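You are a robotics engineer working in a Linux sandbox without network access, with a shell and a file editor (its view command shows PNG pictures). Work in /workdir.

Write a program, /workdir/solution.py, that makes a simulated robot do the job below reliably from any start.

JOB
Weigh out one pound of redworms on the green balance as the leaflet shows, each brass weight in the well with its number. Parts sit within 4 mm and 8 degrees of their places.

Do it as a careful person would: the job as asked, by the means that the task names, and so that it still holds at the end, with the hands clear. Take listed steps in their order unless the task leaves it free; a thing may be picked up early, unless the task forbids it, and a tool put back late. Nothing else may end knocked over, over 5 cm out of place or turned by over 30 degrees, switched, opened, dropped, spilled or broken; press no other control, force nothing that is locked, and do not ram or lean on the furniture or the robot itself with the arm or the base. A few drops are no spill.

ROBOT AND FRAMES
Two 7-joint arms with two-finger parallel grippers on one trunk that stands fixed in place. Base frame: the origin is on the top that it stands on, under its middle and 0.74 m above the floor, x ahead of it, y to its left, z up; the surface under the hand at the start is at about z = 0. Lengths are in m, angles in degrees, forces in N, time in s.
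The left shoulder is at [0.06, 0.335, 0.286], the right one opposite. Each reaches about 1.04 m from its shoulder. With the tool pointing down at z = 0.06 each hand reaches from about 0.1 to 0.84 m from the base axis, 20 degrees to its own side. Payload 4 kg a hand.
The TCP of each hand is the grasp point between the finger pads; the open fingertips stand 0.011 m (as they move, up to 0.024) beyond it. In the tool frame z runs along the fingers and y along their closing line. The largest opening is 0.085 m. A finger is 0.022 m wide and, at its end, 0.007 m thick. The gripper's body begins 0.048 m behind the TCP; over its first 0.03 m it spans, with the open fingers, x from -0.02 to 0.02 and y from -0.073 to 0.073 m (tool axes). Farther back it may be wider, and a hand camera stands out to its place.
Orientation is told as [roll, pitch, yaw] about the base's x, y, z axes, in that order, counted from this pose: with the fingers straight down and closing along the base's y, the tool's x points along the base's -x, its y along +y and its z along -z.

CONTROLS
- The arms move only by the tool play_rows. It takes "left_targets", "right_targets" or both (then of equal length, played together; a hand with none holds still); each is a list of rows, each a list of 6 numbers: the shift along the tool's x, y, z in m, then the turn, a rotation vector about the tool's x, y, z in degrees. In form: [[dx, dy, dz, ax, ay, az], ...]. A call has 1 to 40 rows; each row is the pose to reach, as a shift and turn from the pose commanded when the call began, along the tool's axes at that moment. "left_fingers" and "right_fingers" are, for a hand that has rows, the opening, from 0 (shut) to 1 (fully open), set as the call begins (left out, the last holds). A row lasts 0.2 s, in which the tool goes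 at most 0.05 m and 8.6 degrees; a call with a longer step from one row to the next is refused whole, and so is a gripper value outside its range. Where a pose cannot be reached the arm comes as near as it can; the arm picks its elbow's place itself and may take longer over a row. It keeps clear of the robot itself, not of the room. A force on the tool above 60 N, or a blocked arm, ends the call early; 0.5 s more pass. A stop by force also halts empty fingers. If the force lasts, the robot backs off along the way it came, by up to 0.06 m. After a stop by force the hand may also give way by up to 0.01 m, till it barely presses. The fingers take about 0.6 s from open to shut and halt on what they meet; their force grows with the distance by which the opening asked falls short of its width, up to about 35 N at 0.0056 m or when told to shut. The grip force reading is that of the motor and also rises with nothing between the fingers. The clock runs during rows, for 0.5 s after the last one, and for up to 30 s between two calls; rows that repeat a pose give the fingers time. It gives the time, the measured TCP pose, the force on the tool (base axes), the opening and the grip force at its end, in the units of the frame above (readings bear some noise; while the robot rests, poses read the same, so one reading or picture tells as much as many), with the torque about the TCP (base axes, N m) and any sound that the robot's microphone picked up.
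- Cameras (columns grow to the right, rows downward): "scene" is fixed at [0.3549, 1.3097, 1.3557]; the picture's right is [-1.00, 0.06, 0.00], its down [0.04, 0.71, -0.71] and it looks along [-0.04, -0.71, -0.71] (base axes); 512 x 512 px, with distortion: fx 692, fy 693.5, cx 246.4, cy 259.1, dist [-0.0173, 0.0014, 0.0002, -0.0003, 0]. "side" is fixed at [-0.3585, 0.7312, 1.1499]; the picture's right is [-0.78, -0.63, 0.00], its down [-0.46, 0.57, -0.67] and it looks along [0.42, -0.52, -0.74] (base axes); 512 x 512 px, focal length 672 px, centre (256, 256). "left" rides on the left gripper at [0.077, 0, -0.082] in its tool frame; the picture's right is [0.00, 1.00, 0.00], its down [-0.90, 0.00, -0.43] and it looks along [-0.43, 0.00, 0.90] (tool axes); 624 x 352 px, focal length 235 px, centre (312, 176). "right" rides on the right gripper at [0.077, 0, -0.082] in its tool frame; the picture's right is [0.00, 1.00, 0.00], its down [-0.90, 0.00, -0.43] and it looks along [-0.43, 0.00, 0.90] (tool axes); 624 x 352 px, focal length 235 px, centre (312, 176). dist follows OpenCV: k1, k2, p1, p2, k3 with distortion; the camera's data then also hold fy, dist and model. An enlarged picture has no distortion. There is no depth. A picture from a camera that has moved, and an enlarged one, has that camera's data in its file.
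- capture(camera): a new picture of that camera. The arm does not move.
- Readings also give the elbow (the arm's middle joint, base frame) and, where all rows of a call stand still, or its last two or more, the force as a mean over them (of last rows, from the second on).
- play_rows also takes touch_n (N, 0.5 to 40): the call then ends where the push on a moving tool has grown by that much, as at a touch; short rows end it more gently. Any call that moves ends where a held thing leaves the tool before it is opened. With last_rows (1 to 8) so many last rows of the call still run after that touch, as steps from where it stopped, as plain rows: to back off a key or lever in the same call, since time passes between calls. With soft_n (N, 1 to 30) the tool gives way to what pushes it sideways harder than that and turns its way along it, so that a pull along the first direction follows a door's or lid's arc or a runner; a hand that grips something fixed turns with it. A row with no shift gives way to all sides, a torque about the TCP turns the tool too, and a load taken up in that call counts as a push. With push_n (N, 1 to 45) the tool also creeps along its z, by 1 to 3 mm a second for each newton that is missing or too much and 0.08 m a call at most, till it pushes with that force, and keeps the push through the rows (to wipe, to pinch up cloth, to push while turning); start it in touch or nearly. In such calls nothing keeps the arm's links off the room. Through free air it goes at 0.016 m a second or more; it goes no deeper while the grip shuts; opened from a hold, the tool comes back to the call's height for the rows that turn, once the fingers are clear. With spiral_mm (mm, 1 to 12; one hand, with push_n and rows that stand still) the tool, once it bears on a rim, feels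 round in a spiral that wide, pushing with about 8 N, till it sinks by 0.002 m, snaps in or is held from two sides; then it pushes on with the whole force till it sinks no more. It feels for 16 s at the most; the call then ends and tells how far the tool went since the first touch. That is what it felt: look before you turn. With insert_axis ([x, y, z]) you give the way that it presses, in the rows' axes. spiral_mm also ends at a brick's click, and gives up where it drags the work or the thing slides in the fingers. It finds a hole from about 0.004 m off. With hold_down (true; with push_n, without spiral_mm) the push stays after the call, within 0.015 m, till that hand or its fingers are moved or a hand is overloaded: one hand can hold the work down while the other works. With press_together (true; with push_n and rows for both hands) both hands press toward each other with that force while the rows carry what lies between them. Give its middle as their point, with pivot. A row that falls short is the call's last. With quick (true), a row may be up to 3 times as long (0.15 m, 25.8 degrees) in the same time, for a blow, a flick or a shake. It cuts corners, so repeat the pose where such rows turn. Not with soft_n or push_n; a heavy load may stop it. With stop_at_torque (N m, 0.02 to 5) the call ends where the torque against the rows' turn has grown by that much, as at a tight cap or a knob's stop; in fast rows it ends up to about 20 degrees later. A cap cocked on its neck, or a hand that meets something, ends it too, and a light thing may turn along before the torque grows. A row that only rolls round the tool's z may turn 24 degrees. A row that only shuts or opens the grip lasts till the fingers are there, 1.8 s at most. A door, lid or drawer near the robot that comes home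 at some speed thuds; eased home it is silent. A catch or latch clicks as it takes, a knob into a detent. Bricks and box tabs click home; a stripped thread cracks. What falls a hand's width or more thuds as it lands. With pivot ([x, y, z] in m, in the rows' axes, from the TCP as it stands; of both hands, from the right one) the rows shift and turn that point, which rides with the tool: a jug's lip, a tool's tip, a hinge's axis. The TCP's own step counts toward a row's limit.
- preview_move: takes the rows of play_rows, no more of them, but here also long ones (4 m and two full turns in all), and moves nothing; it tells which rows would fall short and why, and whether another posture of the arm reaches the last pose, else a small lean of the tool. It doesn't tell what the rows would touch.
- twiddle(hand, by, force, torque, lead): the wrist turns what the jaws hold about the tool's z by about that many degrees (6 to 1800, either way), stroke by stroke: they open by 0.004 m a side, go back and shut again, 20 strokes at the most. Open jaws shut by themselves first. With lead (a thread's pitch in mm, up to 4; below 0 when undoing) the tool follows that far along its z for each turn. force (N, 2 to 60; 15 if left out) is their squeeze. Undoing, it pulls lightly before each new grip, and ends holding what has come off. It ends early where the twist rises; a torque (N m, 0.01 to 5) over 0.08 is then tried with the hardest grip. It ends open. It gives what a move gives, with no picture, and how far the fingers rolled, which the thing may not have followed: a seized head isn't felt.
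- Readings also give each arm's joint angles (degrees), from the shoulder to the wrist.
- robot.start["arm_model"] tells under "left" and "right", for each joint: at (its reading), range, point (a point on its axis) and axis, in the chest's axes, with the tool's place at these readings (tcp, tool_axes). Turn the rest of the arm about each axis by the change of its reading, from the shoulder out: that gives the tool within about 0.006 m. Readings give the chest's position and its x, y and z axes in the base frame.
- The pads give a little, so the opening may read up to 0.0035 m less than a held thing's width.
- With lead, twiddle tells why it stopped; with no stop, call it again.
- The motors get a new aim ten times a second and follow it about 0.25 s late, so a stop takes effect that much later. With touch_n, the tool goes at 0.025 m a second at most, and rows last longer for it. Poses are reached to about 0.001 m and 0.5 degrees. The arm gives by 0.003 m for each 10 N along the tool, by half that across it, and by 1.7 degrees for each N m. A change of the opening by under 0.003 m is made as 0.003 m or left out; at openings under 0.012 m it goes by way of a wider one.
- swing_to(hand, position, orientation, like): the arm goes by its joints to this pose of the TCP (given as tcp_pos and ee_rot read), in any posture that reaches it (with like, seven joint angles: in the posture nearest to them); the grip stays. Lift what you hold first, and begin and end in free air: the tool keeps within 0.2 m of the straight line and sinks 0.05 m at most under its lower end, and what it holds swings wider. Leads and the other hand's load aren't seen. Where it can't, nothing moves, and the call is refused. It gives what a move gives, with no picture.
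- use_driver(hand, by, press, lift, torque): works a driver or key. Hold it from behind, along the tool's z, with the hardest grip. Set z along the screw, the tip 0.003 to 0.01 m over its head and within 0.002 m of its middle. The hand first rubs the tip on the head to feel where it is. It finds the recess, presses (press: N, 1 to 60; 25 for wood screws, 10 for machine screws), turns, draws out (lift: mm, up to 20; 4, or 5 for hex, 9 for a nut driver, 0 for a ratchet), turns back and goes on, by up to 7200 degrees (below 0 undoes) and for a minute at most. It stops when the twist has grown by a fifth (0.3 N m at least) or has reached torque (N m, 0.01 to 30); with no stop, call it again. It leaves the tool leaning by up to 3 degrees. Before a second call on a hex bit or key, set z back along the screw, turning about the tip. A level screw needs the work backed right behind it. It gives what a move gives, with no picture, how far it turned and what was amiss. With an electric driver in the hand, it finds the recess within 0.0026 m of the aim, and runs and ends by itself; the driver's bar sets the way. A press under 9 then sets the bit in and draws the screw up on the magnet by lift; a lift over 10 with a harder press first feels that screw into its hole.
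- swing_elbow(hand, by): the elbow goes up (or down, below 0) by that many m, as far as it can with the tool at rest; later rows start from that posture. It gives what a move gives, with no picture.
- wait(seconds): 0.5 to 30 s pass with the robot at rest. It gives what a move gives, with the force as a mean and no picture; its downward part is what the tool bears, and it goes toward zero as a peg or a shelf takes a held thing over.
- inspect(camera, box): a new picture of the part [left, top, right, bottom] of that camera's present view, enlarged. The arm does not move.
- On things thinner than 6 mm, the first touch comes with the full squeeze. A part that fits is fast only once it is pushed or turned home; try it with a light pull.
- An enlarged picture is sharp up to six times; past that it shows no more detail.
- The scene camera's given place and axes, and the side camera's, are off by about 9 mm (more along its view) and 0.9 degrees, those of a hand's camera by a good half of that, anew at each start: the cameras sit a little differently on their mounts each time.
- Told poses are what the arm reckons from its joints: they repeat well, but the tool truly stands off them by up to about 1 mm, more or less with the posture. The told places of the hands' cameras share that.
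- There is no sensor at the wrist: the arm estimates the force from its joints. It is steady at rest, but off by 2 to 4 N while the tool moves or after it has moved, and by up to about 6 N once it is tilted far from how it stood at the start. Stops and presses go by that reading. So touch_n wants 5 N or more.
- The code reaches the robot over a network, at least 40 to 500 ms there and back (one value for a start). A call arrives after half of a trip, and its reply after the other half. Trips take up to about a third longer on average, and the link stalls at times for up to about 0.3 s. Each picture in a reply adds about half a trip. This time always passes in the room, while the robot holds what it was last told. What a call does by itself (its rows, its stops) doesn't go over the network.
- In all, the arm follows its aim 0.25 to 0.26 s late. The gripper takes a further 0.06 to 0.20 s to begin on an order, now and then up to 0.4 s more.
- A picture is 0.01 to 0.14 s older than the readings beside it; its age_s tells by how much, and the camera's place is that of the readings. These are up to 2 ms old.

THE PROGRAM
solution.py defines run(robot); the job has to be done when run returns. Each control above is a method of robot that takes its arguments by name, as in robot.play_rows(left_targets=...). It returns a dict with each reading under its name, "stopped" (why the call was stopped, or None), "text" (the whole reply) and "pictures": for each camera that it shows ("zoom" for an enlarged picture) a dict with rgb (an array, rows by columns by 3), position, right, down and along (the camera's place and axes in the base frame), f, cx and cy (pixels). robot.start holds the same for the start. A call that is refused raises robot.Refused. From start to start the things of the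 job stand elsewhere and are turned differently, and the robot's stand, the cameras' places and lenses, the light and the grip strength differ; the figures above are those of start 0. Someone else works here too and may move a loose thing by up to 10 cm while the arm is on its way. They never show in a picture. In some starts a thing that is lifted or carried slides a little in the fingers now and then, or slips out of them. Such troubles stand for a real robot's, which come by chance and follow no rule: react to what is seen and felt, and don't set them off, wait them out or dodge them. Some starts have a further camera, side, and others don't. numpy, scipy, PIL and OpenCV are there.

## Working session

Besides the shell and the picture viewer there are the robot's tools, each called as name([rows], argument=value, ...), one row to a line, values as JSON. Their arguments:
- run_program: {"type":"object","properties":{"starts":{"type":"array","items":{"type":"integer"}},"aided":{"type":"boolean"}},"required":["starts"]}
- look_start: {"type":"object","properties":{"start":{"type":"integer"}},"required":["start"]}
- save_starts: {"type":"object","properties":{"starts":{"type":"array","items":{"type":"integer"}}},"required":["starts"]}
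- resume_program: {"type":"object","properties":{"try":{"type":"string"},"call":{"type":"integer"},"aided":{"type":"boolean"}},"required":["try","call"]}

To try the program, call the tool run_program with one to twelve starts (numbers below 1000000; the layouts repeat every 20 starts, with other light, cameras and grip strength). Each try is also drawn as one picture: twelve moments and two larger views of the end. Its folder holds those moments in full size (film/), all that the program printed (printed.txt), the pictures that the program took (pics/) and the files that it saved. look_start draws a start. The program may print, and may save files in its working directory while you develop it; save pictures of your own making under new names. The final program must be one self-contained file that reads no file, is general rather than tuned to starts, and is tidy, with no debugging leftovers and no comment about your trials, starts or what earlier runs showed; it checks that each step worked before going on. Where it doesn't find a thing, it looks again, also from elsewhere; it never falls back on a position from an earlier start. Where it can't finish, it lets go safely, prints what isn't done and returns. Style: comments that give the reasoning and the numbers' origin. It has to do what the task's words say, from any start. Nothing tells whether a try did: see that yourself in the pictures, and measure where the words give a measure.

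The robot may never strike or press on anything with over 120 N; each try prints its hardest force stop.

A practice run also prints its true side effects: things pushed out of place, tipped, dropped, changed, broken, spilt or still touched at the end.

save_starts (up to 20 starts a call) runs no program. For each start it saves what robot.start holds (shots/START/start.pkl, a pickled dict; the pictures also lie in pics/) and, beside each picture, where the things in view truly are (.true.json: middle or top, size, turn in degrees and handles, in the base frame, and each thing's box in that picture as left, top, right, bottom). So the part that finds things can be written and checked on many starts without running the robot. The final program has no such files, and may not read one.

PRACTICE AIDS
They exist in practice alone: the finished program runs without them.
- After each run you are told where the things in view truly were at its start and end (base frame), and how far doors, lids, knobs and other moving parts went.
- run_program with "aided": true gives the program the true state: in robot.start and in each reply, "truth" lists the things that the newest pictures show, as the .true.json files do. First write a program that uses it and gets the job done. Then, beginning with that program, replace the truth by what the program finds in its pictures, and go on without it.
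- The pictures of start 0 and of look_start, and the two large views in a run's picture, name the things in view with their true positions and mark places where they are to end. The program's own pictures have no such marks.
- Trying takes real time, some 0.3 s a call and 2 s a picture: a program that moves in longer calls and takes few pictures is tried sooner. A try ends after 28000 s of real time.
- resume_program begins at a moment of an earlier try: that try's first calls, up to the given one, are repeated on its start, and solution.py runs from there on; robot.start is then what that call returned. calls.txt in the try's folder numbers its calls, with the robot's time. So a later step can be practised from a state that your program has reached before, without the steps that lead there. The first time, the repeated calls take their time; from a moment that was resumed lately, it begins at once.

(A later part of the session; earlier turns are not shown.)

```bash
cd /workdir && cat src/40_kinematics.py src/45_room.py src/50_arm.py src/55_look.py
```

```text
# ----------------------------------------------------------------------------
# Kinematics, from robot.start["arm_model"]
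# ----------------------------------------------------------------------------
HANDS = ("left", "right")
# The tool's axes at orientation [0, 0, 0]: fingers down, closing along y.
FINGERS_DOWN = np.diag([-1.0, 1.0, -1.0, 1.0])


def tool_pose(reply, hand):
    pose = np.eye(4)
    pose[:3, :3] = Rotation.from_euler("xyz", reply[hand + "_ee_rot"], degrees=True).as_matrix()
    pose[:3, 3] = reply[hand + "_tcp_pos"]
    return pose @ FINGERS_DOWN


def turns(axis, radians):
    """Rotation matrices about one axis for an array of angles."""
    k = np.cross(np.eye(3), axis)
    radians = radians[:, None, None]
    return np.eye(3) + np.sin(radians) * k + (1 - np.cos(radians)) * (k @ k)


class Chain:
    """One arm. Postures are rows of seven angles in degrees."""

    def __init__(self, start, hand):
        model = start["arm_model"][hand]
        chest = rigid(start["chest position"])
        chest[:3, :3] = np.array(start["chest axes"]).T
        self.at = np.array(model["at"])
        self.range = np.array(model["range"])
        self.points = carry(chest, model["point"])
        self.axes = unit(np.array(model["axis"]) @ chest[:3, :3].T)
        self.tool = rigid(carry(chest, model["tcp"]))
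        self.tool[:3, :3] = Rotation.from_matrix(
            chest[:3, :3] @ np.array(model["tool_axes"]).T).as_matrix()
        # With all joints at zero the arm stands straight up, its axes along
        # z, y, z, y, z, y, z: that gives the lengths and signs for solve().
        tool, points, axes = (a[0] for a in self.forward(np.zeros((1, 7))))
        self.signs = np.sign(axes.sum(1))
        self.straight = tool[:3, :3]
        self.shoulder = np.r_[points[0, :2], points[1, 2]]
        self.upper, self.fore = points[3, 2] - points[1, 2], points[5, 2] - points[3, 2]
        self.hand = tool[2, 3] - points[5, 2]

    def forward(self, q):
        """For each posture: the tool's pose, and each joint's point and axis."""
        n = len(q)
        r, p = np.tile(np.eye(3), (n, 1, 1)), np.zeros((n, 3))
        points, axes = np.empty((n, 7, 3)), np.empty((n, 7, 3))
        for j in range(7):
            points[:, j], axes[:, j] = r @ self.points[j] + p, r @ self.axes[j]
            r = r @ turns(self.axes[j], np.radians(q[:, j] - self.at[j]))
            p = points[:, j] - r @ self.points[j]
        tool = np.tile(np.eye(4), (n, 1, 1))
        tool[:, :3, :3], tool[:, :3, 3] = r @ self.tool[:3, :3], r @ self.tool[:3, 3] + p
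        return tool, points, axes

    def pose(self, q):
        return self.forward(np.array([q], float))[0][0]

    def follow(self, q, poses, steps=4):
        """The postures nearest to q that reach the poses, and which of them do."""
        q = np.array(q, float)
        for step in range(steps + 1):
            tool, points, axes = self.forward(q)
            off = poses[:, :3, :3] @ tool[:, :3, :3].transpose(0, 2, 1)
            miss = np.c_[poses[:, :3, 3] - tool[:, :3, 3],
                         0.3 * Rotation.from_matrix(off).as_rotvec()]
            if step == steps:
                return q, np.linalg.norm(miss, axis=1) < 0.001
            jac = np.concatenate([np.cross(axes, tool[:, None, :3, 3] - points), 0.3 * axes], 2)
            gram = jac.transpose(0, 2, 1) @ jac + 1e-5 * np.eye(6)
            q += np.degrees(np.clip(jac @ np.linalg.solve(gram, miss[..., None]), -0.3, 0.3)[..., 0])

    def slack(self, q):
        """Degrees left to the nearest joint limit."""
        return np.minimum(q - self.range[:, 0], self.range[:, 1] - q).min(-1)

    def solve(self, poses, swivels=(0, -25, 25, -50, 50)):
        """Postures for the poses, and the index of the pose that each one reaches.

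        The third joint is set to each swivel (0 keeps the elbow up); shoulder,
        elbow and wrist then follow as for ball joints, and follow() takes up
        the centimetre by which the real links are set off sideways.
        """
        index = np.repeat(np.arange(len(poses)), len(swivels))
        poses = poses[index]
        t3 = np.radians(np.tile(swivels, len(poses) // len(swivels)))
        w = poses[:, :3, 3] - self.hand * poses[:, :3, 2] - self.shoulder
        cos4 = ((w ** 2).sum(1) - self.upper ** 2 - self.fore ** 2) / (2 * self.upper * self.fore)
        t4 = np.arccos(np.clip(cos4, -1, 1))
        bent = self.fore * np.sin(t4)
        out = np.sqrt(np.maximum((w[:, :2] ** 2).sum(1) - (bent * np.sin(t3)) ** 2, 0))
        t1 = np.arctan2(w[:, 1], w[:, 0]) - np.arctan2(bent * np.sin(t3), out)
        t2 = np.arctan2(out, w[:, 2]) - np.arctan2(bent * np.cos(t3), self.upper + self.fore * np.cos(t4))
        arm = turns(Z, t1) @ turns(Y, t2) @ turns(Z, t3) @ turns(Y, t4)
        m = arm.transpose(0, 2, 1) @ poses[:, :3, :3] @ self.straight.T
        # Of the wrist's two solutions, the one that stays clear of the fifth joint's limits.
        side = np.where(m[:, 0, 2] > -0.7 * np.hypot(m[:, 0, 2], m[:, 1, 2]), 1, -1)
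        t5 = np.arctan2(side * m[:, 1, 2], side * m[:, 0, 2])
        t6 = side * np.arccos(np.clip(m[:, 2, 2], -1, 1))
        t7 = np.arctan2(side * m[:, 2, 1], -side * m[:, 2, 0])
        q = (np.degrees(np.c_[t1, t2, t3, t4, t5, t6, t7]) * self.signs + 180) % 360 - 180
        near = (np.abs(cos4) < 1) & (self.slack(q) > -5)
        if not near.any():
            return np.zeros((0, 7)), np.zeros(0, int)
        q, reached = self.follow(q[near], poses[near], 3)
        good = reached & (self.slack(q) > 0)
        return q[good], index[near][good]


# ----------------------------------------------------------------------------
# Clearance: the arm and hand as balls, everything else as convex solids
# ----------------------------------------------------------------------------
FULL_OPENING = 0.085
PAD_HALF, PAD_LENGTH, PAD_THICK = 0.011, 0.0375, 0.0075
AMPLE = 0.03  # more clearance than this counts for no more


def fingertip(width):
    """How far the tips stand beyond the TCP: they ride on links 57.5 mm long."""
    return np.sqrt(0.0575 ** 2 - (width / 2 - 0.0057) ** 2) - 0.033


def knuckles(width):
    """(y, z) of a finger's inner and outer pin, and of the pins that their links hang from."""
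    a, tip = width / 2, fingertip(width)
    return np.array([[a + 0.008, tip - 0.0445], [a + 0.026, tip - 0.051],
                     [0.013, -0.0775], [0.062, -0.062 - 0.3 * width]])


@lru_cache(maxsize=None)
def hand_balls(width, pads=True):
    """Rows of (x, y, z, radius) in the tool frame that cover the hand at this opening."""
    a, tip = width / 2, fingertip(width)
    inner, outer, inner_top, outer_top = knuckles(width)
    r = PAD_THICK / 2
    finger = [(x, a + 0.0105, tip - 0.011 - 0.006 * k, 0.0035) for x in (-0.004, 0.004) for k in range(6)]
    if pads:
        finger += [(x, a + r, tip - r - 0.005 * k, r)
                   for x in np.linspace(r - PAD_HALF, PAD_HALF - r, 4) for k in range(7)]
    finger += [(x, *p, 0.007) for x in (-0.008, 0.008) for p in np.linspace(inner, outer, 3)]
    finger += [(x, *p, 0.007) for x in (-0.013, 0.013) for p in np.linspace(inner, inner_top, 6)[1:]]
    finger += [(x, *p, 0.009) for x in (-0.011, 0.011) for p in np.linspace(outer, outer_top, 4)[1:]]
    finger += [(0, 0.01, -0.063, 0.016), (0, 0.028, -0.085, 0.018), (0.052, 0.03, -0.15, 0.028)]
    # The body, the camera with its bracket, and the small box opposite.
    body = [(0, 0, z, 0.048) for z in (-0.138, -0.175, -0.215, -0.255)]
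    body += [(0.082, 0, -0.099, 0.026), (0.05, 0, -0.115, 0.018), (0.052, 0, -0.15, 0.028),
             (-0.04, 0, -0.094, 0.023)]
    finger = np.array(finger)
    return np.r_[finger, finger * [1, -1, 1, 1], body]


def finger_solids(width):
    """What of the fingers stands in their own camera's view, in the tool frame."""
    a, tip = width / 2, fingertip(width)
    spans = [(PAD_HALF, a, a + PAD_THICK, tip - PAD_LENGTH, tip),
             (0.008, a + PAD_THICK, a + 0.014, tip - 0.04, tip - 0.006),
             (0.016, a + 0.001, a + 0.034, -0.06, tip - 0.037), (0.02, 0, 0.073, -0.09, -0.046)]
    return [box((-hx, hx), sorted((s * y0, s * y1)), (z0, z1))
            for hx, y0, y1, z0, z1 in spans for s in (-1, 1)]


def link_balls(points):
    """Balls along the upper arm and forearm, for each posture's joint points."""
    shoulder, elbow, wrist = points[:, 1, None], points[:, 3, None], points[:, 5, None]
    t = np.linspace(0.2, 1, 5)[None, :, None]
    centres = np.concatenate([shoulder + t * (elbow - shoulder), elbow + t * (wrist - elbow)], 1)
    return centres, np.array([0.06, 0.055, 0.055, 0.06, 0.075, 0.06, 0.05, 0.05, 0.055, 0.065])


def spread(poses, balls):
    """The balls' centres at each of the poses."""
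    return balls[:, :3] @ poses[:, :3, :3].transpose(0, 2, 1) + poses[:, None, :3, 3]


class Room:
    """All that the arms must not run into."""
    # The bench is 1.4 m wide and stands in a corner, under a shelf, with the leaflet at its
    # back, in the middle. These bounds are counted from the leaflet, with 2 cm to spare.
    RIGHT_WALL, LEFT_END, BACK_WALL, SHELF_FRONT, SHELF_UNDER = -0.68, 0.68, 0.09, -0.16, 0.68
    COLUMN, SELF_MARGIN = 0.046, 0.010  # an arm's foot, and how far the robot keeps off itself

    def __init__(self, shoulders):
        self.things = []
        self.columns = [cone(0, self.COLUMN, s[2], self.COLUMN, s[0], s[1]) for s in shoulders]
        self.shoulders = np.array(shoulders)
        # The camera mast between the arms: foot, clamp, and a pole that leans back.
        pole = placed(cone(0, 0.025, 0.9, 0.025, sides=8), rigid(0.1 * Z) @ spin(Y, -14))
        self.mast = [cone(0, 0.048, 0.08, 0.048), box((-0.12, 0.078), (-0.032, 0.032), (0.06, 0.115)), pole]
        self.set_bounds(None)

    def set_bounds(self, leaflet):
        """Until the leaflet is seen, only the space close in front of the arms counts as free."""
        if leaflet is None:
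            self.x_max, self.y_min, self.y_max, shelf = 0.7, -0.46, 0.75, 0.46
            unseen = [placed(LEAFLET.solids[0], rigid((0.61, y, 0))) for y in (-0.2, 0.1, 0.4)]
        else:
            x, y = leaflet.pose[:2, 3]
            self.x_max, shelf = x + self.BACK_WALL, x + self.SHELF_FRONT
            self.y_min, self.y_max, unseen = y + self.RIGHT_WALL, y + self.LEFT_END, []
        far = (-2, 2)
        self.walls = unseen + [box((self.x_max, 2), far, far), box(far, (-2, self.y_min), far),
                               box(far, (self.y_max, 2), (-2, 0.3)), box((shelf, 2), far, (self.SHELF_UNDER, 2))]

    def gap(self, centres, radii, skip=(), columns=True):
        """The least clearance of each row of balls."""
        gaps = np.minimum(centres[..., 2] - radii, AMPLE)
        # Each row's bounding ball spares the test against what is far off.
        middles = centres.mean(1)
        reach = (np.linalg.norm(centres - middles[:, None], axis=2) + radii).max(1) + AMPLE
        solids = [(solid, 0) for solid in self.walls + self.mast]
        solids += [(solid, self.SELF_MARGIN) for solid in self.columns if columns]
        for solid, margin in solids:
            rows = np.flatnonzero(distance(solid, middles) < reach + margin)
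            gaps[rows] = np.minimum(gaps[rows], distance(solid, centres[rows]) - radii - margin)
        for thing in self.things:
            if thing in skip:
                continue
            rows = np.flatnonzero(np.linalg.norm(middles - thing.middle, axis=1) < reach + thing.shape.radius)
            i, j = np.nonzero(np.linalg.norm(centres[rows] - thing.middle, axis=2)
                              < thing.shape.radius + radii + AMPLE)
            i = rows[i]
            for solid in thing.solids if len(i) else ():
                gaps[i, j] = np.minimum(gaps[i, j], distance(solid, centres[i, j]) - radii[j])
        return gaps.min(1)

    def blockers(self, skip=()):
        """The solids that can hide a thing from a camera."""
        return self.columns + self.mast + [s for t in self.things if t not in skip for s in t.solids]


# ----------------------------------------------------------------------------
# An arm: its state, its clearance and its moves
# ----------------------------------------------------------------------------
class Setback(Exception):
    """A move or step did not go as planned; the caller looks again and decides."""


class Arm:
    TRANSIT = 0.02  # clearance asked of a swing, whose way is known less well than that of rows

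    def __init__(self, robot, name, chain, room):
        self.robot, self.name, self.chain, self.room = robot, name, chain, room
        self.other = None
        self.held, self.grip = None, None  # the thing in the fingers, and its pose in the tool frame
        self.read(robot.start)

    def read(self, reply, aim=None):
        """Readings bear noise of about 0.4 mm, so a pose that was reached is kept as it was asked."""
        self.q = np.array(reply[self.name + "_joint angles"])
        self.width = reply[self.name + "_width"]
        self.force = np.array(reply[self.name + "_contact_force"])
        self.pose = tool_pose(reply, self.name)
        miss = twist(inv(aim) @ self.pose) if aim is not None else np.ones(6)
        reached = not reply["stopped"] and np.linalg.norm(miss[:3]) < 0.004 and np.linalg.norm(miss[3:]) < 0.03
        if reached:
            self.pose = aim
        if self.held:
            self.held.pose = self.pose @ self.grip
        return reached

    # -- clearance ------------------------------------------------------------
    def balls(self, width=None, load=True):
        balls = hand_balls(round(self.width if width is None else width, 3))
        if self.held and load:
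            balls = np.r_[balls, np.c_[carry(self.grip, self.held.shape.shell), np.zeros(len(self.held.shape.shell))]]
        return balls

    def hand_gap(self, poses, balls, skip=()):
        return self.room.gap(spread(poses, balls), balls[:, 3], [self.held, *skip])

    def body(self, q, balls):
        """Centres and radii of the large balls of hand and arm."""
        tool, points, _ = self.chain.forward(q)
        links, radii = link_balls(points)
        large = np.r_[balls[balls[:, 3] > 0.02], [[0, 0, -0.035, 0.08]]]
        return np.concatenate([links, spread(tool, large)], 1), np.r_[radii, large[:, 3]]

    def arm_gap(self, q, balls, other=None):
        """Clearance of the links from the room, and of links and hand from the rest of the robot."""
        mine, radii = self.body(q, balls)
        gap = self.room.gap(mine[:, :10], radii[:10], [self.held], columns=False)
        theirs, their_radii = self.other.body((self.other.q if other is None else other)[None], self.other.balls())
        theirs = np.r_[theirs[0], self.other.chain.shoulder - [0 * Z, 0.1 * Z, 0.2 * Z]]
        their_radii = np.r_[their_radii, 0.07, 0.05, 0.05]
        apart = np.linalg.norm(mine[:, :, None] - theirs, axis=3) - radii[:, None] - their_radii
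        own = np.concatenate([np.tile(self.chain.shoulder, (len(q), 1, 1)), mine[:, :3]], 1)
        folded = np.linalg.norm(mine[:, 9:, None] - own[:, None], axis=3) - radii[9:, None] - 0.06
        return np.minimum(gap, np.minimum(apart.min((1, 2)), folded.min((1, 2))) - Room.SELF_MARGIN)

    def gap(self, q):
        balls = self.balls()
        return np.minimum(self.hand_gap(self.chain.forward(q)[0], balls), self.arm_gap(q, balls))

    def effort(self, q, start=None):
        """A cost for reaching postures: travel, a swivelled elbow, a straight wrist, near limits."""
        travel = np.abs(q - (self.q if start is None else start)) @ [1, 1, 0.7, 0.7, 0.5, 0.5, 0.4]
        return (travel / 400 + np.abs(q[:, 2]) / 150 + np.maximum(25 - np.abs(q[:, 5]), 0) / 25
                + np.maximum(12 - self.chain.slack(q), 0) / 12)

    # -- ways through free air ------------------------------------------------
    def clear_between(self, a, b, need):
        q = np.linspace(a, b, 2 + int(np.abs(b - a).max() / 1.5))
        return self.gap(q[::6]).min() >= need and self.gap(q).min() >= need

    def raised(self, q, height):
        """The postures that lift the tool from q, leaning it upright on the way if need be."""
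        pose = self.chain.pose(q)
        outward = unit((pose[:3, 3] - self.chain.shoulder) * [1, 1, 0])
        for away in (0, 0.5, 1):
            up, reached = self.chain.follow([q], (rigid(height * (Z + away * outward)) @ pose)[None], 6)
            if reached[0] and self.chain.slack(up)[0] > 1:
                return up[0]
        return q

    def route(self, goal):
        """Postures to swing through to the goal: straight if free, else over the top, else round."""
        start = self.q
        ends = self.gap(np.array([start, goal]))
        needs = np.minimum(ends, self.TRANSIT) - 0.001
        for h0, h1 in ((0, 0), (0.05, 0), (0, 0.05), (0.06, 0.06), (0.12, 0.04), (0.04, 0.12),
                       (0.12, 0.12), (0.2, 0.1), (0.1, 0.2), (0.2, 0.2)):
            a = self.raised(start, h0) if h0 else start
            b = self.raised(goal, h1) if h1 else goal
            if (self.clear_between(a, b, self.TRANSIT - 0.001) and self.clear_between(start, a, needs[0])
                    and self.clear_between(b, goal, needs[1])):
                return [a, b, goal]
        return self.detour(start, goal, needs)

    def detour(self, start, goal, needs):
        """Grows a tree of free swings from each end, through random postures, until they meet."""
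        rng = np.random.default_rng(0)
        trees = [[[start]], [[goal]]]
        low, high = np.minimum(start, goal) - 35, np.maximum(start, goal) + 35
        for turn in range(400):
            side = turn % 2
            aim = np.clip(rng.uniform(low, high), *(self.chain.range + [3, -3]).T)
            way = min(trees[side], key=lambda w: np.abs(w[-1] - aim).sum())
            aim = way[-1] + (aim - way[-1]) * rng.uniform(0.15, 0.7)
            if self.gap(aim[None])[0] < self.TRANSIT or not self.clear_between(way[-1], aim, needs[side]):
                continue
            trees[side].append(way + [aim])
            back = min(trees[1 - side], key=lambda w: np.abs(w[-1] - aim).sum())
            if self.clear_between(aim, back[-1], needs[1 - side]):
                way = way + [aim] + back[::-1]
                return (way[::-1] if side else way)[1:]
        raise Setback(f"no free way for the {self.name} arm")

    def go(self, goal, pose=None):
        """Swings to a posture; pose is the exact one that it stands for."""
        way = self.route(goal)
        for i, q in enumerate(way):
            # Swings of at most 70 degrees stay near the straight line, as swing_to demands.
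            # The last joint only spins the tool.
            span = np.abs(q - self.q) * [1, 1, 1, 1, 1, 1, 0.4]
            last = i == len(way) - 1
            if not last and (np.abs(q - self.q).max() < 1 or np.array_equal(q, goal)):
                continue
            stops = np.linspace(self.q, q, 2 + int(span.max() / 70))[1:]
            for k, stop in enumerate(stops):
                exact = last and pose is not None and k == len(stops) - 1
                self.swing(stop, pose if exact else self.chain.pose(stop))

    def swing(self, q, pose):
        turn = Rotation.from_matrix((pose @ FINGERS_DOWN)[:3, :3]).as_euler("xyz", degrees=True)
        try:
            reply = self.robot.swing_to(hand=self.name, position=pose[:3, 3].tolist(),
                                        orientation=turn.tolist(), like=q.tolist())
        except self.robot.Refused:
            between = np.linspace(self.q, q, 3 + int(np.abs(q - self.q).max() / 10))[1:-1]
            if not self.move([*self.chain.forward(between)[0], pose], step=0.03):
                raise Setback(f"the {self.name} arm could not swing there")
            return
        if not self.read(reply, pose):
            raise Setback(f"the {self.name} arm stopped on its way: {reply['stopped']}")

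    # -- straight moves -------------------------------------------------------
    def rows(self, poses, step):
        rows, at = [], self.pose
        for pose in poses:
            change = twist(inv(at) @ pose)
            n = int(max(np.linalg.norm(change[:3]) / step, np.degrees(np.linalg.norm(change[3:])) / 6)) + 1
            rows += [twist(inv(self.pose) @ blend(at, pose, k / n)) for k in range(1, n + 1)]
            at = pose
        return [[*row[:3].tolist(), *np.degrees(row[3:]).tolist()] for row in rows]

    def can_move(self, poses):
        reply = self.robot.preview_move(**{self.name + "_targets": self.rows(poses, 0.01)[:40]})
        return "fall short" not in reply["text"]

    def move(self, poses, step=0.012, **options):
        """Straight lines through the poses, step metres a row. Tells whether it got there."""
        rows = self.rows(poses, step)
        if len(rows) > 40:
            half = len(poses) // 2
            first = poses[:half] if half else [blend(self.pose, poses[0], 0.5)]
            return self.move(first, step, **options) and self.move(poses[half:], step, **options)
        return self.read(self.robot.play_rows(**{self.name + "_targets": rows}, **options), poses[-1])

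    def set_fingers(self, width):
        """Five rows at rest give the fingers their 0.6 s and the delay before they begin."""
        reply = self.robot.play_rows(**{self.name + "_targets": [[0] * 6] * 5,
                                        self.name + "_fingers": float(np.clip(width / FULL_OPENING, 0, 1))})
        self.read(reply, self.pose)


# ----------------------------------------------------------------------------
# Where to look from
# ----------------------------------------------------------------------------
def viewpoints(arm, thing, ranges, slant, unlike=(), spots=((0, -0.1),)):
    """Postures from which the arm's camera sees the thing well, the best first.

    slant: the wanted angle of the line of sight from the vertical. unlike: camera poses to
    differ from. spots: where in the picture the thing may lie, as tangents from its centre.
    """
    poses, cost = [], []
    for yaw, pitch, roll in product(range(0, 360, 15), (-30, -15, 0, 15, 30), (-25, 0, 25)):
        tool = spin(Z, yaw) @ spin(Y, pitch) @ spin(X, roll) @ FINGERS_DOWN
        camera = tool @ MOUNT
        alike = sum(max(0, 1 - np.linalg.norm(twist(inv(c) @ camera)[3:]) / 1.6) for c in unlike)
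        for spot in spots:
            sight = camera[:3, :3] @ unit(np.r_[spot, 1])
            off = abs(angle(sight, -Z) - slant)
            same = sum(max(0, 1 - angle(sight, thing.middle - c[:3, 3]) / 50) for c in unlike)
            for k, reach in enumerate(ranges if off < 25 else ()):
                poses.append(rigid(thing.middle - reach * sight - camera[:3, 3]) @ tool)
                cost.append(off / 25 + 0.2 * k + abs(roll) / 100 + abs(pitch) / 150 + 1.5 * (same + alike))
    poses, cost = np.array(poses), np.array(cost)
    q, index = arm.chain.solve(poses, (0, -30, 30))
    cost = cost[index] + arm.effort(q)
    blockers = arm.room.blockers([thing, arm.held])
    own = finger_solids(arm.width) + ([placed(s, arm.grip) for s in arm.held.shape.solids] if arm.held else [])
    shell = thing.shell[::max(1, len(thing.shape.shell) // 40)]
    shell = shell + 0.003 * Z  # a little up, off whatever it stands on
    found = []
    for batch in np.array_split(np.argsort(cost), len(cost) // 40 + 1):
        if len(batch) == 0 or (found and cost[batch[0]] > min(c for c, _ in found)):
            break
        for i in batch[arm.gap(q[batch]) >= Arm.TRANSIT]:
            tool = poses[index[i]]
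            eye = (tool @ MOUNT)[:3, 3]
            lost = hidden(blockers, eye, shell) | hidden(own, MOUNT[:3, 3], carry(inv(tool), shell), -0.003)
            seen = carry(inv(tool @ MOUNT), shell)
            lost |= (np.abs(seen[:, :2]) > seen[:, 2:] * [1.25, 0.7]).any(1)
            found.append((cost[i] + 5 * lost.mean(), i))
    return [q[i] for _, i in sorted(found)[:4]]
```

```bash
cd /workdir && cat src/60_fit.py src/65_search.py
```

```text
# ----------------------------------------------------------------------------
# Fitting a shape's edges to pictures
# ----------------------------------------------------------------------------
def doubt(across, up, lean, turn):
    """How far a pose may be off: metres in and out of the thing's own plane, then degrees."""
    return np.r_[across, across, up, np.radians([lean, lean, turn])] + 1e-6


def visible_edges(thing, view, blockers):
    """The thing's edge points that the view can show, in the thing's frame."""
    eye = carry(inv(thing.pose), view.eye)
    edges = thing.shape.edges(eye)
    points = carry(thing.pose, edges[:, :3])
    keep = view.inside(view.project(points), 4) & ~hidden(thing.shape.solids, eye, edges[:, :3], 0.0003)
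    keep[keep] = ~hidden(view.fingers + blockers, view.eye, points[keep], -0.001)
    return edges[keep]


def project_edges(view, pose, edges):
    """Each edge point's pixel place, and the direction across the edge there."""
    uv = view.project(carry(pose, edges[:, :3]))
    along = unit(view.project(carry(pose, edges[:, :3] + 1e-4 * edges[:, 3:])) - uv)
    return uv, along[:, ::-1] * [1, -1]


def nearest_edges(view, uv, across, reach, clear):
    """Searches across each edge point for a step in colour, within about reach pixels.

    Returns the step's offset in pixels and how sure it is, from 0 to 1. A change of hue counts
    more than one of brightness, which may be a shadow's. Steps that run on at the
    neighbouring points count more than those that don't. With clear, the edge is that of a
    clear wall, which is fainter than those of the worms behind it, so these are left out.
    """
    n = int(2.5 * reach) + 3
    steps = np.arange(-n, n + 1)
    along = across[:, ::-1] * [-1, 1]
    places = uv[:, None] + steps[:, None] * across[:, None]
    profile = np.mean([sample(view.rgb, np.clip(places + k * along[:, None], 0, view.size - 1))
                       for k in (-3, -1, 1, 3)], 0)
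    change, middle = (profile[:, 2:] - profile[:, :-2]) / 2, profile[:, 1:-1] + 10
    bright = (change * unit(middle)).sum(2)
    slope = np.sqrt(bright ** 2 + 6 * np.maximum((change ** 2).sum(2) - bright ** 2, 0))
    a, b, c = slope[:, :-2], slope[:, 1:-1], slope[:, 2:]
    offset = steps[2:-2] + np.clip(0.5 * (a - c) / np.minimum(a - 2 * b + c, -1e-6), -0.5, 0.5)
    contrast = b / (middle[:, 1:-1].mean(2) + 20)
    sure = ((b >= a) & (b > c)) * contrast ** 2 / (contrast ** 2 + 0.05 ** 2)
    if clear:
        redness = np.log(middle[..., 0] / middle[..., 1]) - view.camera.cast[0]
        sure = sure * ramp(-np.maximum(redness[:, :-2], redness[:, 2:]), -0.55, -0.35) * np.maximum(1, 2 - 15 * contrast)
    best = (sure * np.exp(-0.5 * (offset / reach) ** 2)).argmax(1)
    rows = np.arange(len(uv))
    return offset[rows, best], sure[rows, best]


def fit(sights, doubts, reach, blockers=lambda thing: [], calibrate=False):
    """Moves things until their edges lie on those in the pictures (robust Gauss-Newton).

    sights: pairs of a thing and a view of it. doubts: for each thing, the spread of its pose
    in its own frame. reach: how far off the edges may be at first, in metres. Each view's pose
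    may give a little, and with calibrate the cameras' mounts do too.
    Returns for each sight the share of the visible edges that were found.
    """
    views = list(dict.fromkeys(view for _, view in sights))
    cameras = list(dict.fromkeys(view.camera for view in views)) if calibrate else []
    # With one view, its own error is left in the thing's pose, as a hand that moves on from there needs it.
    loose = views if len(views) > 1 else []
    for view in views:
        view.error = np.eye(4)
    owners = [*doubts, *loose, *cameras]
    slot = {owner: np.arange(6 * i, 6 * i + 6) for i, owner in enumerate(owners)}
    stiffness = np.concatenate([doubts[o] if o in doubts else o.DOUBT for o in owners]) ** -2.0
    first = {thing: thing.pose for thing in doubts}
    found = []
    for stage, share in enumerate((1, 1, 0.7, 0.5, 0.35, 0.25, 0.15, 0.1, 0, 0, 0)):
        if stage in (0, 4, 8):
            edges = [visible_edges(thing, view, blockers(thing)) for thing, view in sights]
        moved = np.concatenate([twist(inv(first[o]) @ o.pose if o in doubts else o.error) for o in owners])
        matrix, pull, found = np.diag(stiffness), -stiffness * moved, []
        for (thing, view), points in zip(sights, edges):
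            if len(points) < 6:
                found.append(0.0)
                continue
            scale = view.scale(thing.middle)
            # In the end edges are held to 0.25 mm, the shapes' own accuracy, or to a pixel.
            close = max(1.0, 0.00025 * scale)
            width = max(close, share * reach * scale)
            uv, across = project_edges(view, thing.pose, points)
            offset, sure = nearest_edges(view, uv, across, width, thing.shape.clear)
            found.append(float(np.mean(ramp(sure, 0.1, 0.5) * np.exp(-0.5 * (offset / close) ** 2))))
            # How each offset changes with a twist of the thing, and with one of the camera.
            local = inv(view.pose) @ thing.pose
            seen = carry(local, points[:, :3])
            rate = np.c_[across, -(across * seen[:, :2]).sum(1) / seen[:, 2]] * view.f / seen[:, 2:]
            own = rate @ local[:3, :3]
            blocks = [(thing, np.c_[own, np.cross(points[:, :3], own)])]
            blocks += [(o, -np.c_[rate, np.cross(seen, rate)]) for o in (view, view.camera) if o in slot]
            index = np.concatenate([slot[o] for o, _ in blocks])
            jac = np.concatenate([block for _, block in blocks], 1)
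            # Neighbouring points share their errors, so a sight counts as 60 points at the most.
            weight = sure / (1 + (offset / width) ** 2) ** 2 / (0.4 * width) ** 2 * min(1, 60 / len(points))
            matrix[np.ix_(index, index)] += jac.T @ (jac * weight[:, None])
            pull[index] += jac.T @ (weight * offset)
        step = np.linalg.solve(matrix, pull)
        for owner in owners:
            change = rigid(*step[slot[owner]].reshape(2, 3))
            if owner in doubts:
                owner.pose = owner.pose @ change
            else:
                owner.error = owner.error @ change
    return np.array(found)

# ----------------------------------------------------------------------------
# Searching pictures for things whose pose is not known
# ----------------------------------------------------------------------------
def search_face(shape, views, frame, xs, ys, turns, known=()):
    """Slides and turns a shape's face in its own plane to where the pictures show its edges.

    frame: the shape's pose at no shift. xs, ys: the spans of shift. Returns (score, pose).
    The pictures are laid on that plane, where edges that truly lie in it coincide. An edge's
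    direction is kept as a complex number with the angle doubled, so its sign does not matter.
    """
    cell = 0.002
    edges = shape.creases
    points, along = carry(inv(shape.face), edges[:, :3]), edges[:, 3:] @ shape.face[:3, :3]
    flat = np.abs(points[:, 2]) < 0.001
    points, along = points[flat, :2] @ [1, 1j], along[flat, :2] @ [1, 1j]
    n = int(np.abs(points).max() / cell) + 2
    gx, gy = (np.arange(round(a / cell) - n, round(b / cell) + n + 1) * cell for a, b in (xs, ys))
    plane = frame @ shape.face
    grid = carry(plane, np.dstack([*np.meshgrid(gx, gy), np.zeros((len(gy), len(gx)))]))
    field, tint, count = np.zeros(grid.shape[:2], complex), 0.0, np.full(grid.shape[:2], 0.5)
    for view in views:
        uv = view.project(grid)
        free = cv2.erode(sample(view.free(known), uv), np.ones((5, 5)))
        if not free.any():
            continue
        flat_rgb = np.log(sample(cv2.GaussianBlur(view.rgb, (0, 0), max(0.5, view.f / 1000)), uv) + 15)
        slope = cv2.Sobel(flat_rgb, -1, 0, 1) - 1j * cv2.Sobel(flat_rgb, -1, 1, 0)
        doubled = (slope ** 2).mean(2)
        field = field + free * doubled / (np.abs(doubled) + 0.3 ** 2)
        tint, count = tint + free * sample(view.colour(shape.tint), uv), count + free
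    field = cv2.GaussianBlur(np.dstack([field.real / count, field.imag / count, tint / count]), (0, 0), 1.3)
    best = (-1, frame)
    for turn in turns:
        turning = np.exp(1j * np.radians(turn))
        ij = np.round(np.c_[(points * turning).real, (points * turning).imag] / cell).astype(np.int32) + n
        doubled = (along * turning) ** 2 / len(points)
        kernel = np.zeros((2 * n + 1, 2 * n + 1, 3))
        cv2.fillConvexPoly(kernel, cv2.convexHull(ij), (0, 0, 1))
        kernel *= 0.15 / kernel.sum()  # the colour inside only tips the scale
        np.add.at(kernel, (ij[:, 1], ij[:, 0]), np.c_[doubled.real, doubled.imag, 0 * doubled.real])
        score = cv2.matchTemplate(field.astype(np.float32), kernel.astype(np.float32), cv2.TM_CCORR)
        i, j = np.unravel_index(score.argmax(), score.shape)
        if score[i, j] > best[0]:
            best = (float(score[i, j]), plane @ rigid((gx[j + n], gy[i + n], 0)) @ spin(Z, turn) @ inv(shape.face))
    return best


def likeliest_spot(colour, views, known, allowed):
    """Where the pictures agree most on a patch of that colour: (score, point).

    allowed(points) tells where to consider. The heights cover the bench and the balance.
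    """
    cell, radius = 0.004, {"brass": 0.011, "red": 0.024}[colour]
    xy = np.dstack(np.meshgrid(np.arange(-0.06, 0.74, cell), np.arange(-0.8, 0.9, cell)))
    best = (0.0, None)
    for level, z in enumerate(radius * 1.7 + np.array([0, 0.02, 0.05, 0.09])):
        grid = np.dstack([xy, np.full(xy.shape[:2], z)])
        hits, count = 0.0, 0.8
        for view in views:
            uv, free = view.project(grid), view.free(known)
            hits, count = hits + sample(view.colour(colour) * free, uv), count + sample(free, uv)
        score = cv2.GaussianBlur(hits / count, (0, 0), 0.6 * radius / cell) * (1 - 0.1 * level)
        peaks = (score == cv2.dilate(score, np.ones((5, 5)))) & (score > best[0]) & (score > 0.02)
        points, score = grid[peaks], score[peaks] * allowed(grid[peaks])
        if len(points) and score.max() > best[0]:
            best = (float(score.max()), points[score.argmax()])
    return best


def attitudes():
    """Turns that point a thing's axis every way, about 22 degrees apart."""
    return [spin(Z, a) @ spin(Y, t) for t in (0, 20, 45, 70, 95, 120, 150, 180)
            for a in np.linspace(0, 360, int(18 * np.sin(np.radians(t))) + 1, endpoint=False)]


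def search_round(shapes, views, middle, known, span):
    """Poses within span of middle whose outlines cover most of the colour, the best first.

    Returns (gain, thing) pairs; the gain is the area of colour covered less that of what is not.
    """
    cell = max(shape.radius for shape in shapes) / 20
    steps = np.arange(-span, span + cell, 1.5 * cell)
    middles = middle + np.stack(np.meshgrid(steps, steps, steps), -1).reshape(-1, 3)
    n, frames = 26, []
    for view in views:
        zoom = 1 / (cell * view.scale(middle))
        size = tuple(np.round(view.size * zoom).astype(int))
        colour = view.colour(shapes[0].colour)
        # A glint is white whatever it lies on, so it counts neither way.
        free = view.free(known) * np.maximum(colour, ramp(-view.rgb.min(2), -235, -215))
        colour, free = (cv2.resize(a, size, interpolation=cv2.INTER_AREA) for a in (colour * free, free))
        frames.append((view, zoom, colour, free, (view.project(middles) + 0.5) * zoom - 0.5))
    found = []
    for shape, turn in product(shapes, attitudes()):
        pose = rigid(middle) @ turn @ rigid(-shape.middle)
        gain = 0.0
        for view, zoom, colour, free, places in frames:
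            def drawn(parts):
                kernel = np.zeros((2 * n + 1, 2 * n + 1), np.float32)
                for points in parts:
                    uv = (view.project(carry(pose, points.reshape(-1, 3))) - view.project(middle)) * zoom + n
                    cv2.fillConvexPoly(kernel, cv2.convexHull(np.round(8 * uv).astype(np.int32)), 1, shift=3)
                return cv2.blur(kernel, (3, 3)) ** 2  # takes back the half pixel that drawing adds
            reward = drawn(shape.coloured)
            cost = 0.5 * reward
            if shape.clear:
                # A cup's wall mirrors the bench when seen aslant; its top is all red, its foot grey.
                foot, top = (drawn([disc]) for disc in shape.coloured[0])
                slant = angle(view.eye - middle, pose[:3, 2])
                top, foot = top * (slant < 75), foot * (slant > 105)
                reward, cost = reward + top - 1.5 * foot, 0.25 * (reward - foot) + 0.8 * top
            gains = sum(cv2.filter2D(image, -1, kernel, borderType=cv2.BORDER_CONSTANT)
                        for image, kernel in ((colour, reward), (free, -cost)))
            gain = gain + sample(gains, places) * cell ** 2 / len(views)
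        # Nothing sinks into the bench.
        gain[middles[:, 2] - middle[2] + carry(pose, shape.shell)[:, 2].min() < -0.004] = -1
        found.append((float(gain.max()), Thing(shape, rigid(middles[gain.argmax()] - middle) @ pose)))
    return sorted(found, key=lambda pair: -pair[0])


def best_fit(guesses, views, doubts, reach, blockers):
    """Fits each guess and returns the best: (share of its edges found, thing)."""
    shares = [fit([(guess, view) for view in views], {guess: doubts}, reach, lambda _: blockers).mean()
              for guess in guesses]
    return max(shares), guesses[int(np.argmax(shares))]


def identify_round(shapes, views, middle, known, span):
    """The weight or cup near middle, fitted: (share of its edges found, thing)."""
    ranked = search_round(shapes, views, middle, known, span)
    guesses = [thing for _, thing in ranked[:5]]
    best = guesses[0]
    guesses.append(Thing(best.shape, best.pose @ turned_about(np.eye(4), best.shape.middle, spin(X, 180))))
    blockers = [solid for thing in known for solid in thing.solids]
    return polished(best_fit(guesses, views, doubt(0.005, 0.005, 15, 0), 0.003, blockers)[1], views,
                    doubt(0.003, 0.003, 6, 0), blockers)


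def polished(thing, views, doubts, blockers, rounds=2):
    """Refits from poses round about, since edges that run side by side can hold a fit a little off."""
    rng = np.random.default_rng(0)
    for _ in range(rounds):
        nudges = [np.zeros(6), *rng.normal(0, 0.5 * np.minimum(doubts, doubt(0.004, 0.004, 6, 2)), (5, 6))]
        middle = rigid(thing.shape.middle)
        guesses = [Thing(thing.shape, thing.pose @ middle @ rigid(n[:3], n[3:]) @ inv(middle)) for n in nudges]
        share, thing = best_fit(guesses, views, doubts, 0.0015, blockers)
    return share, thing
```

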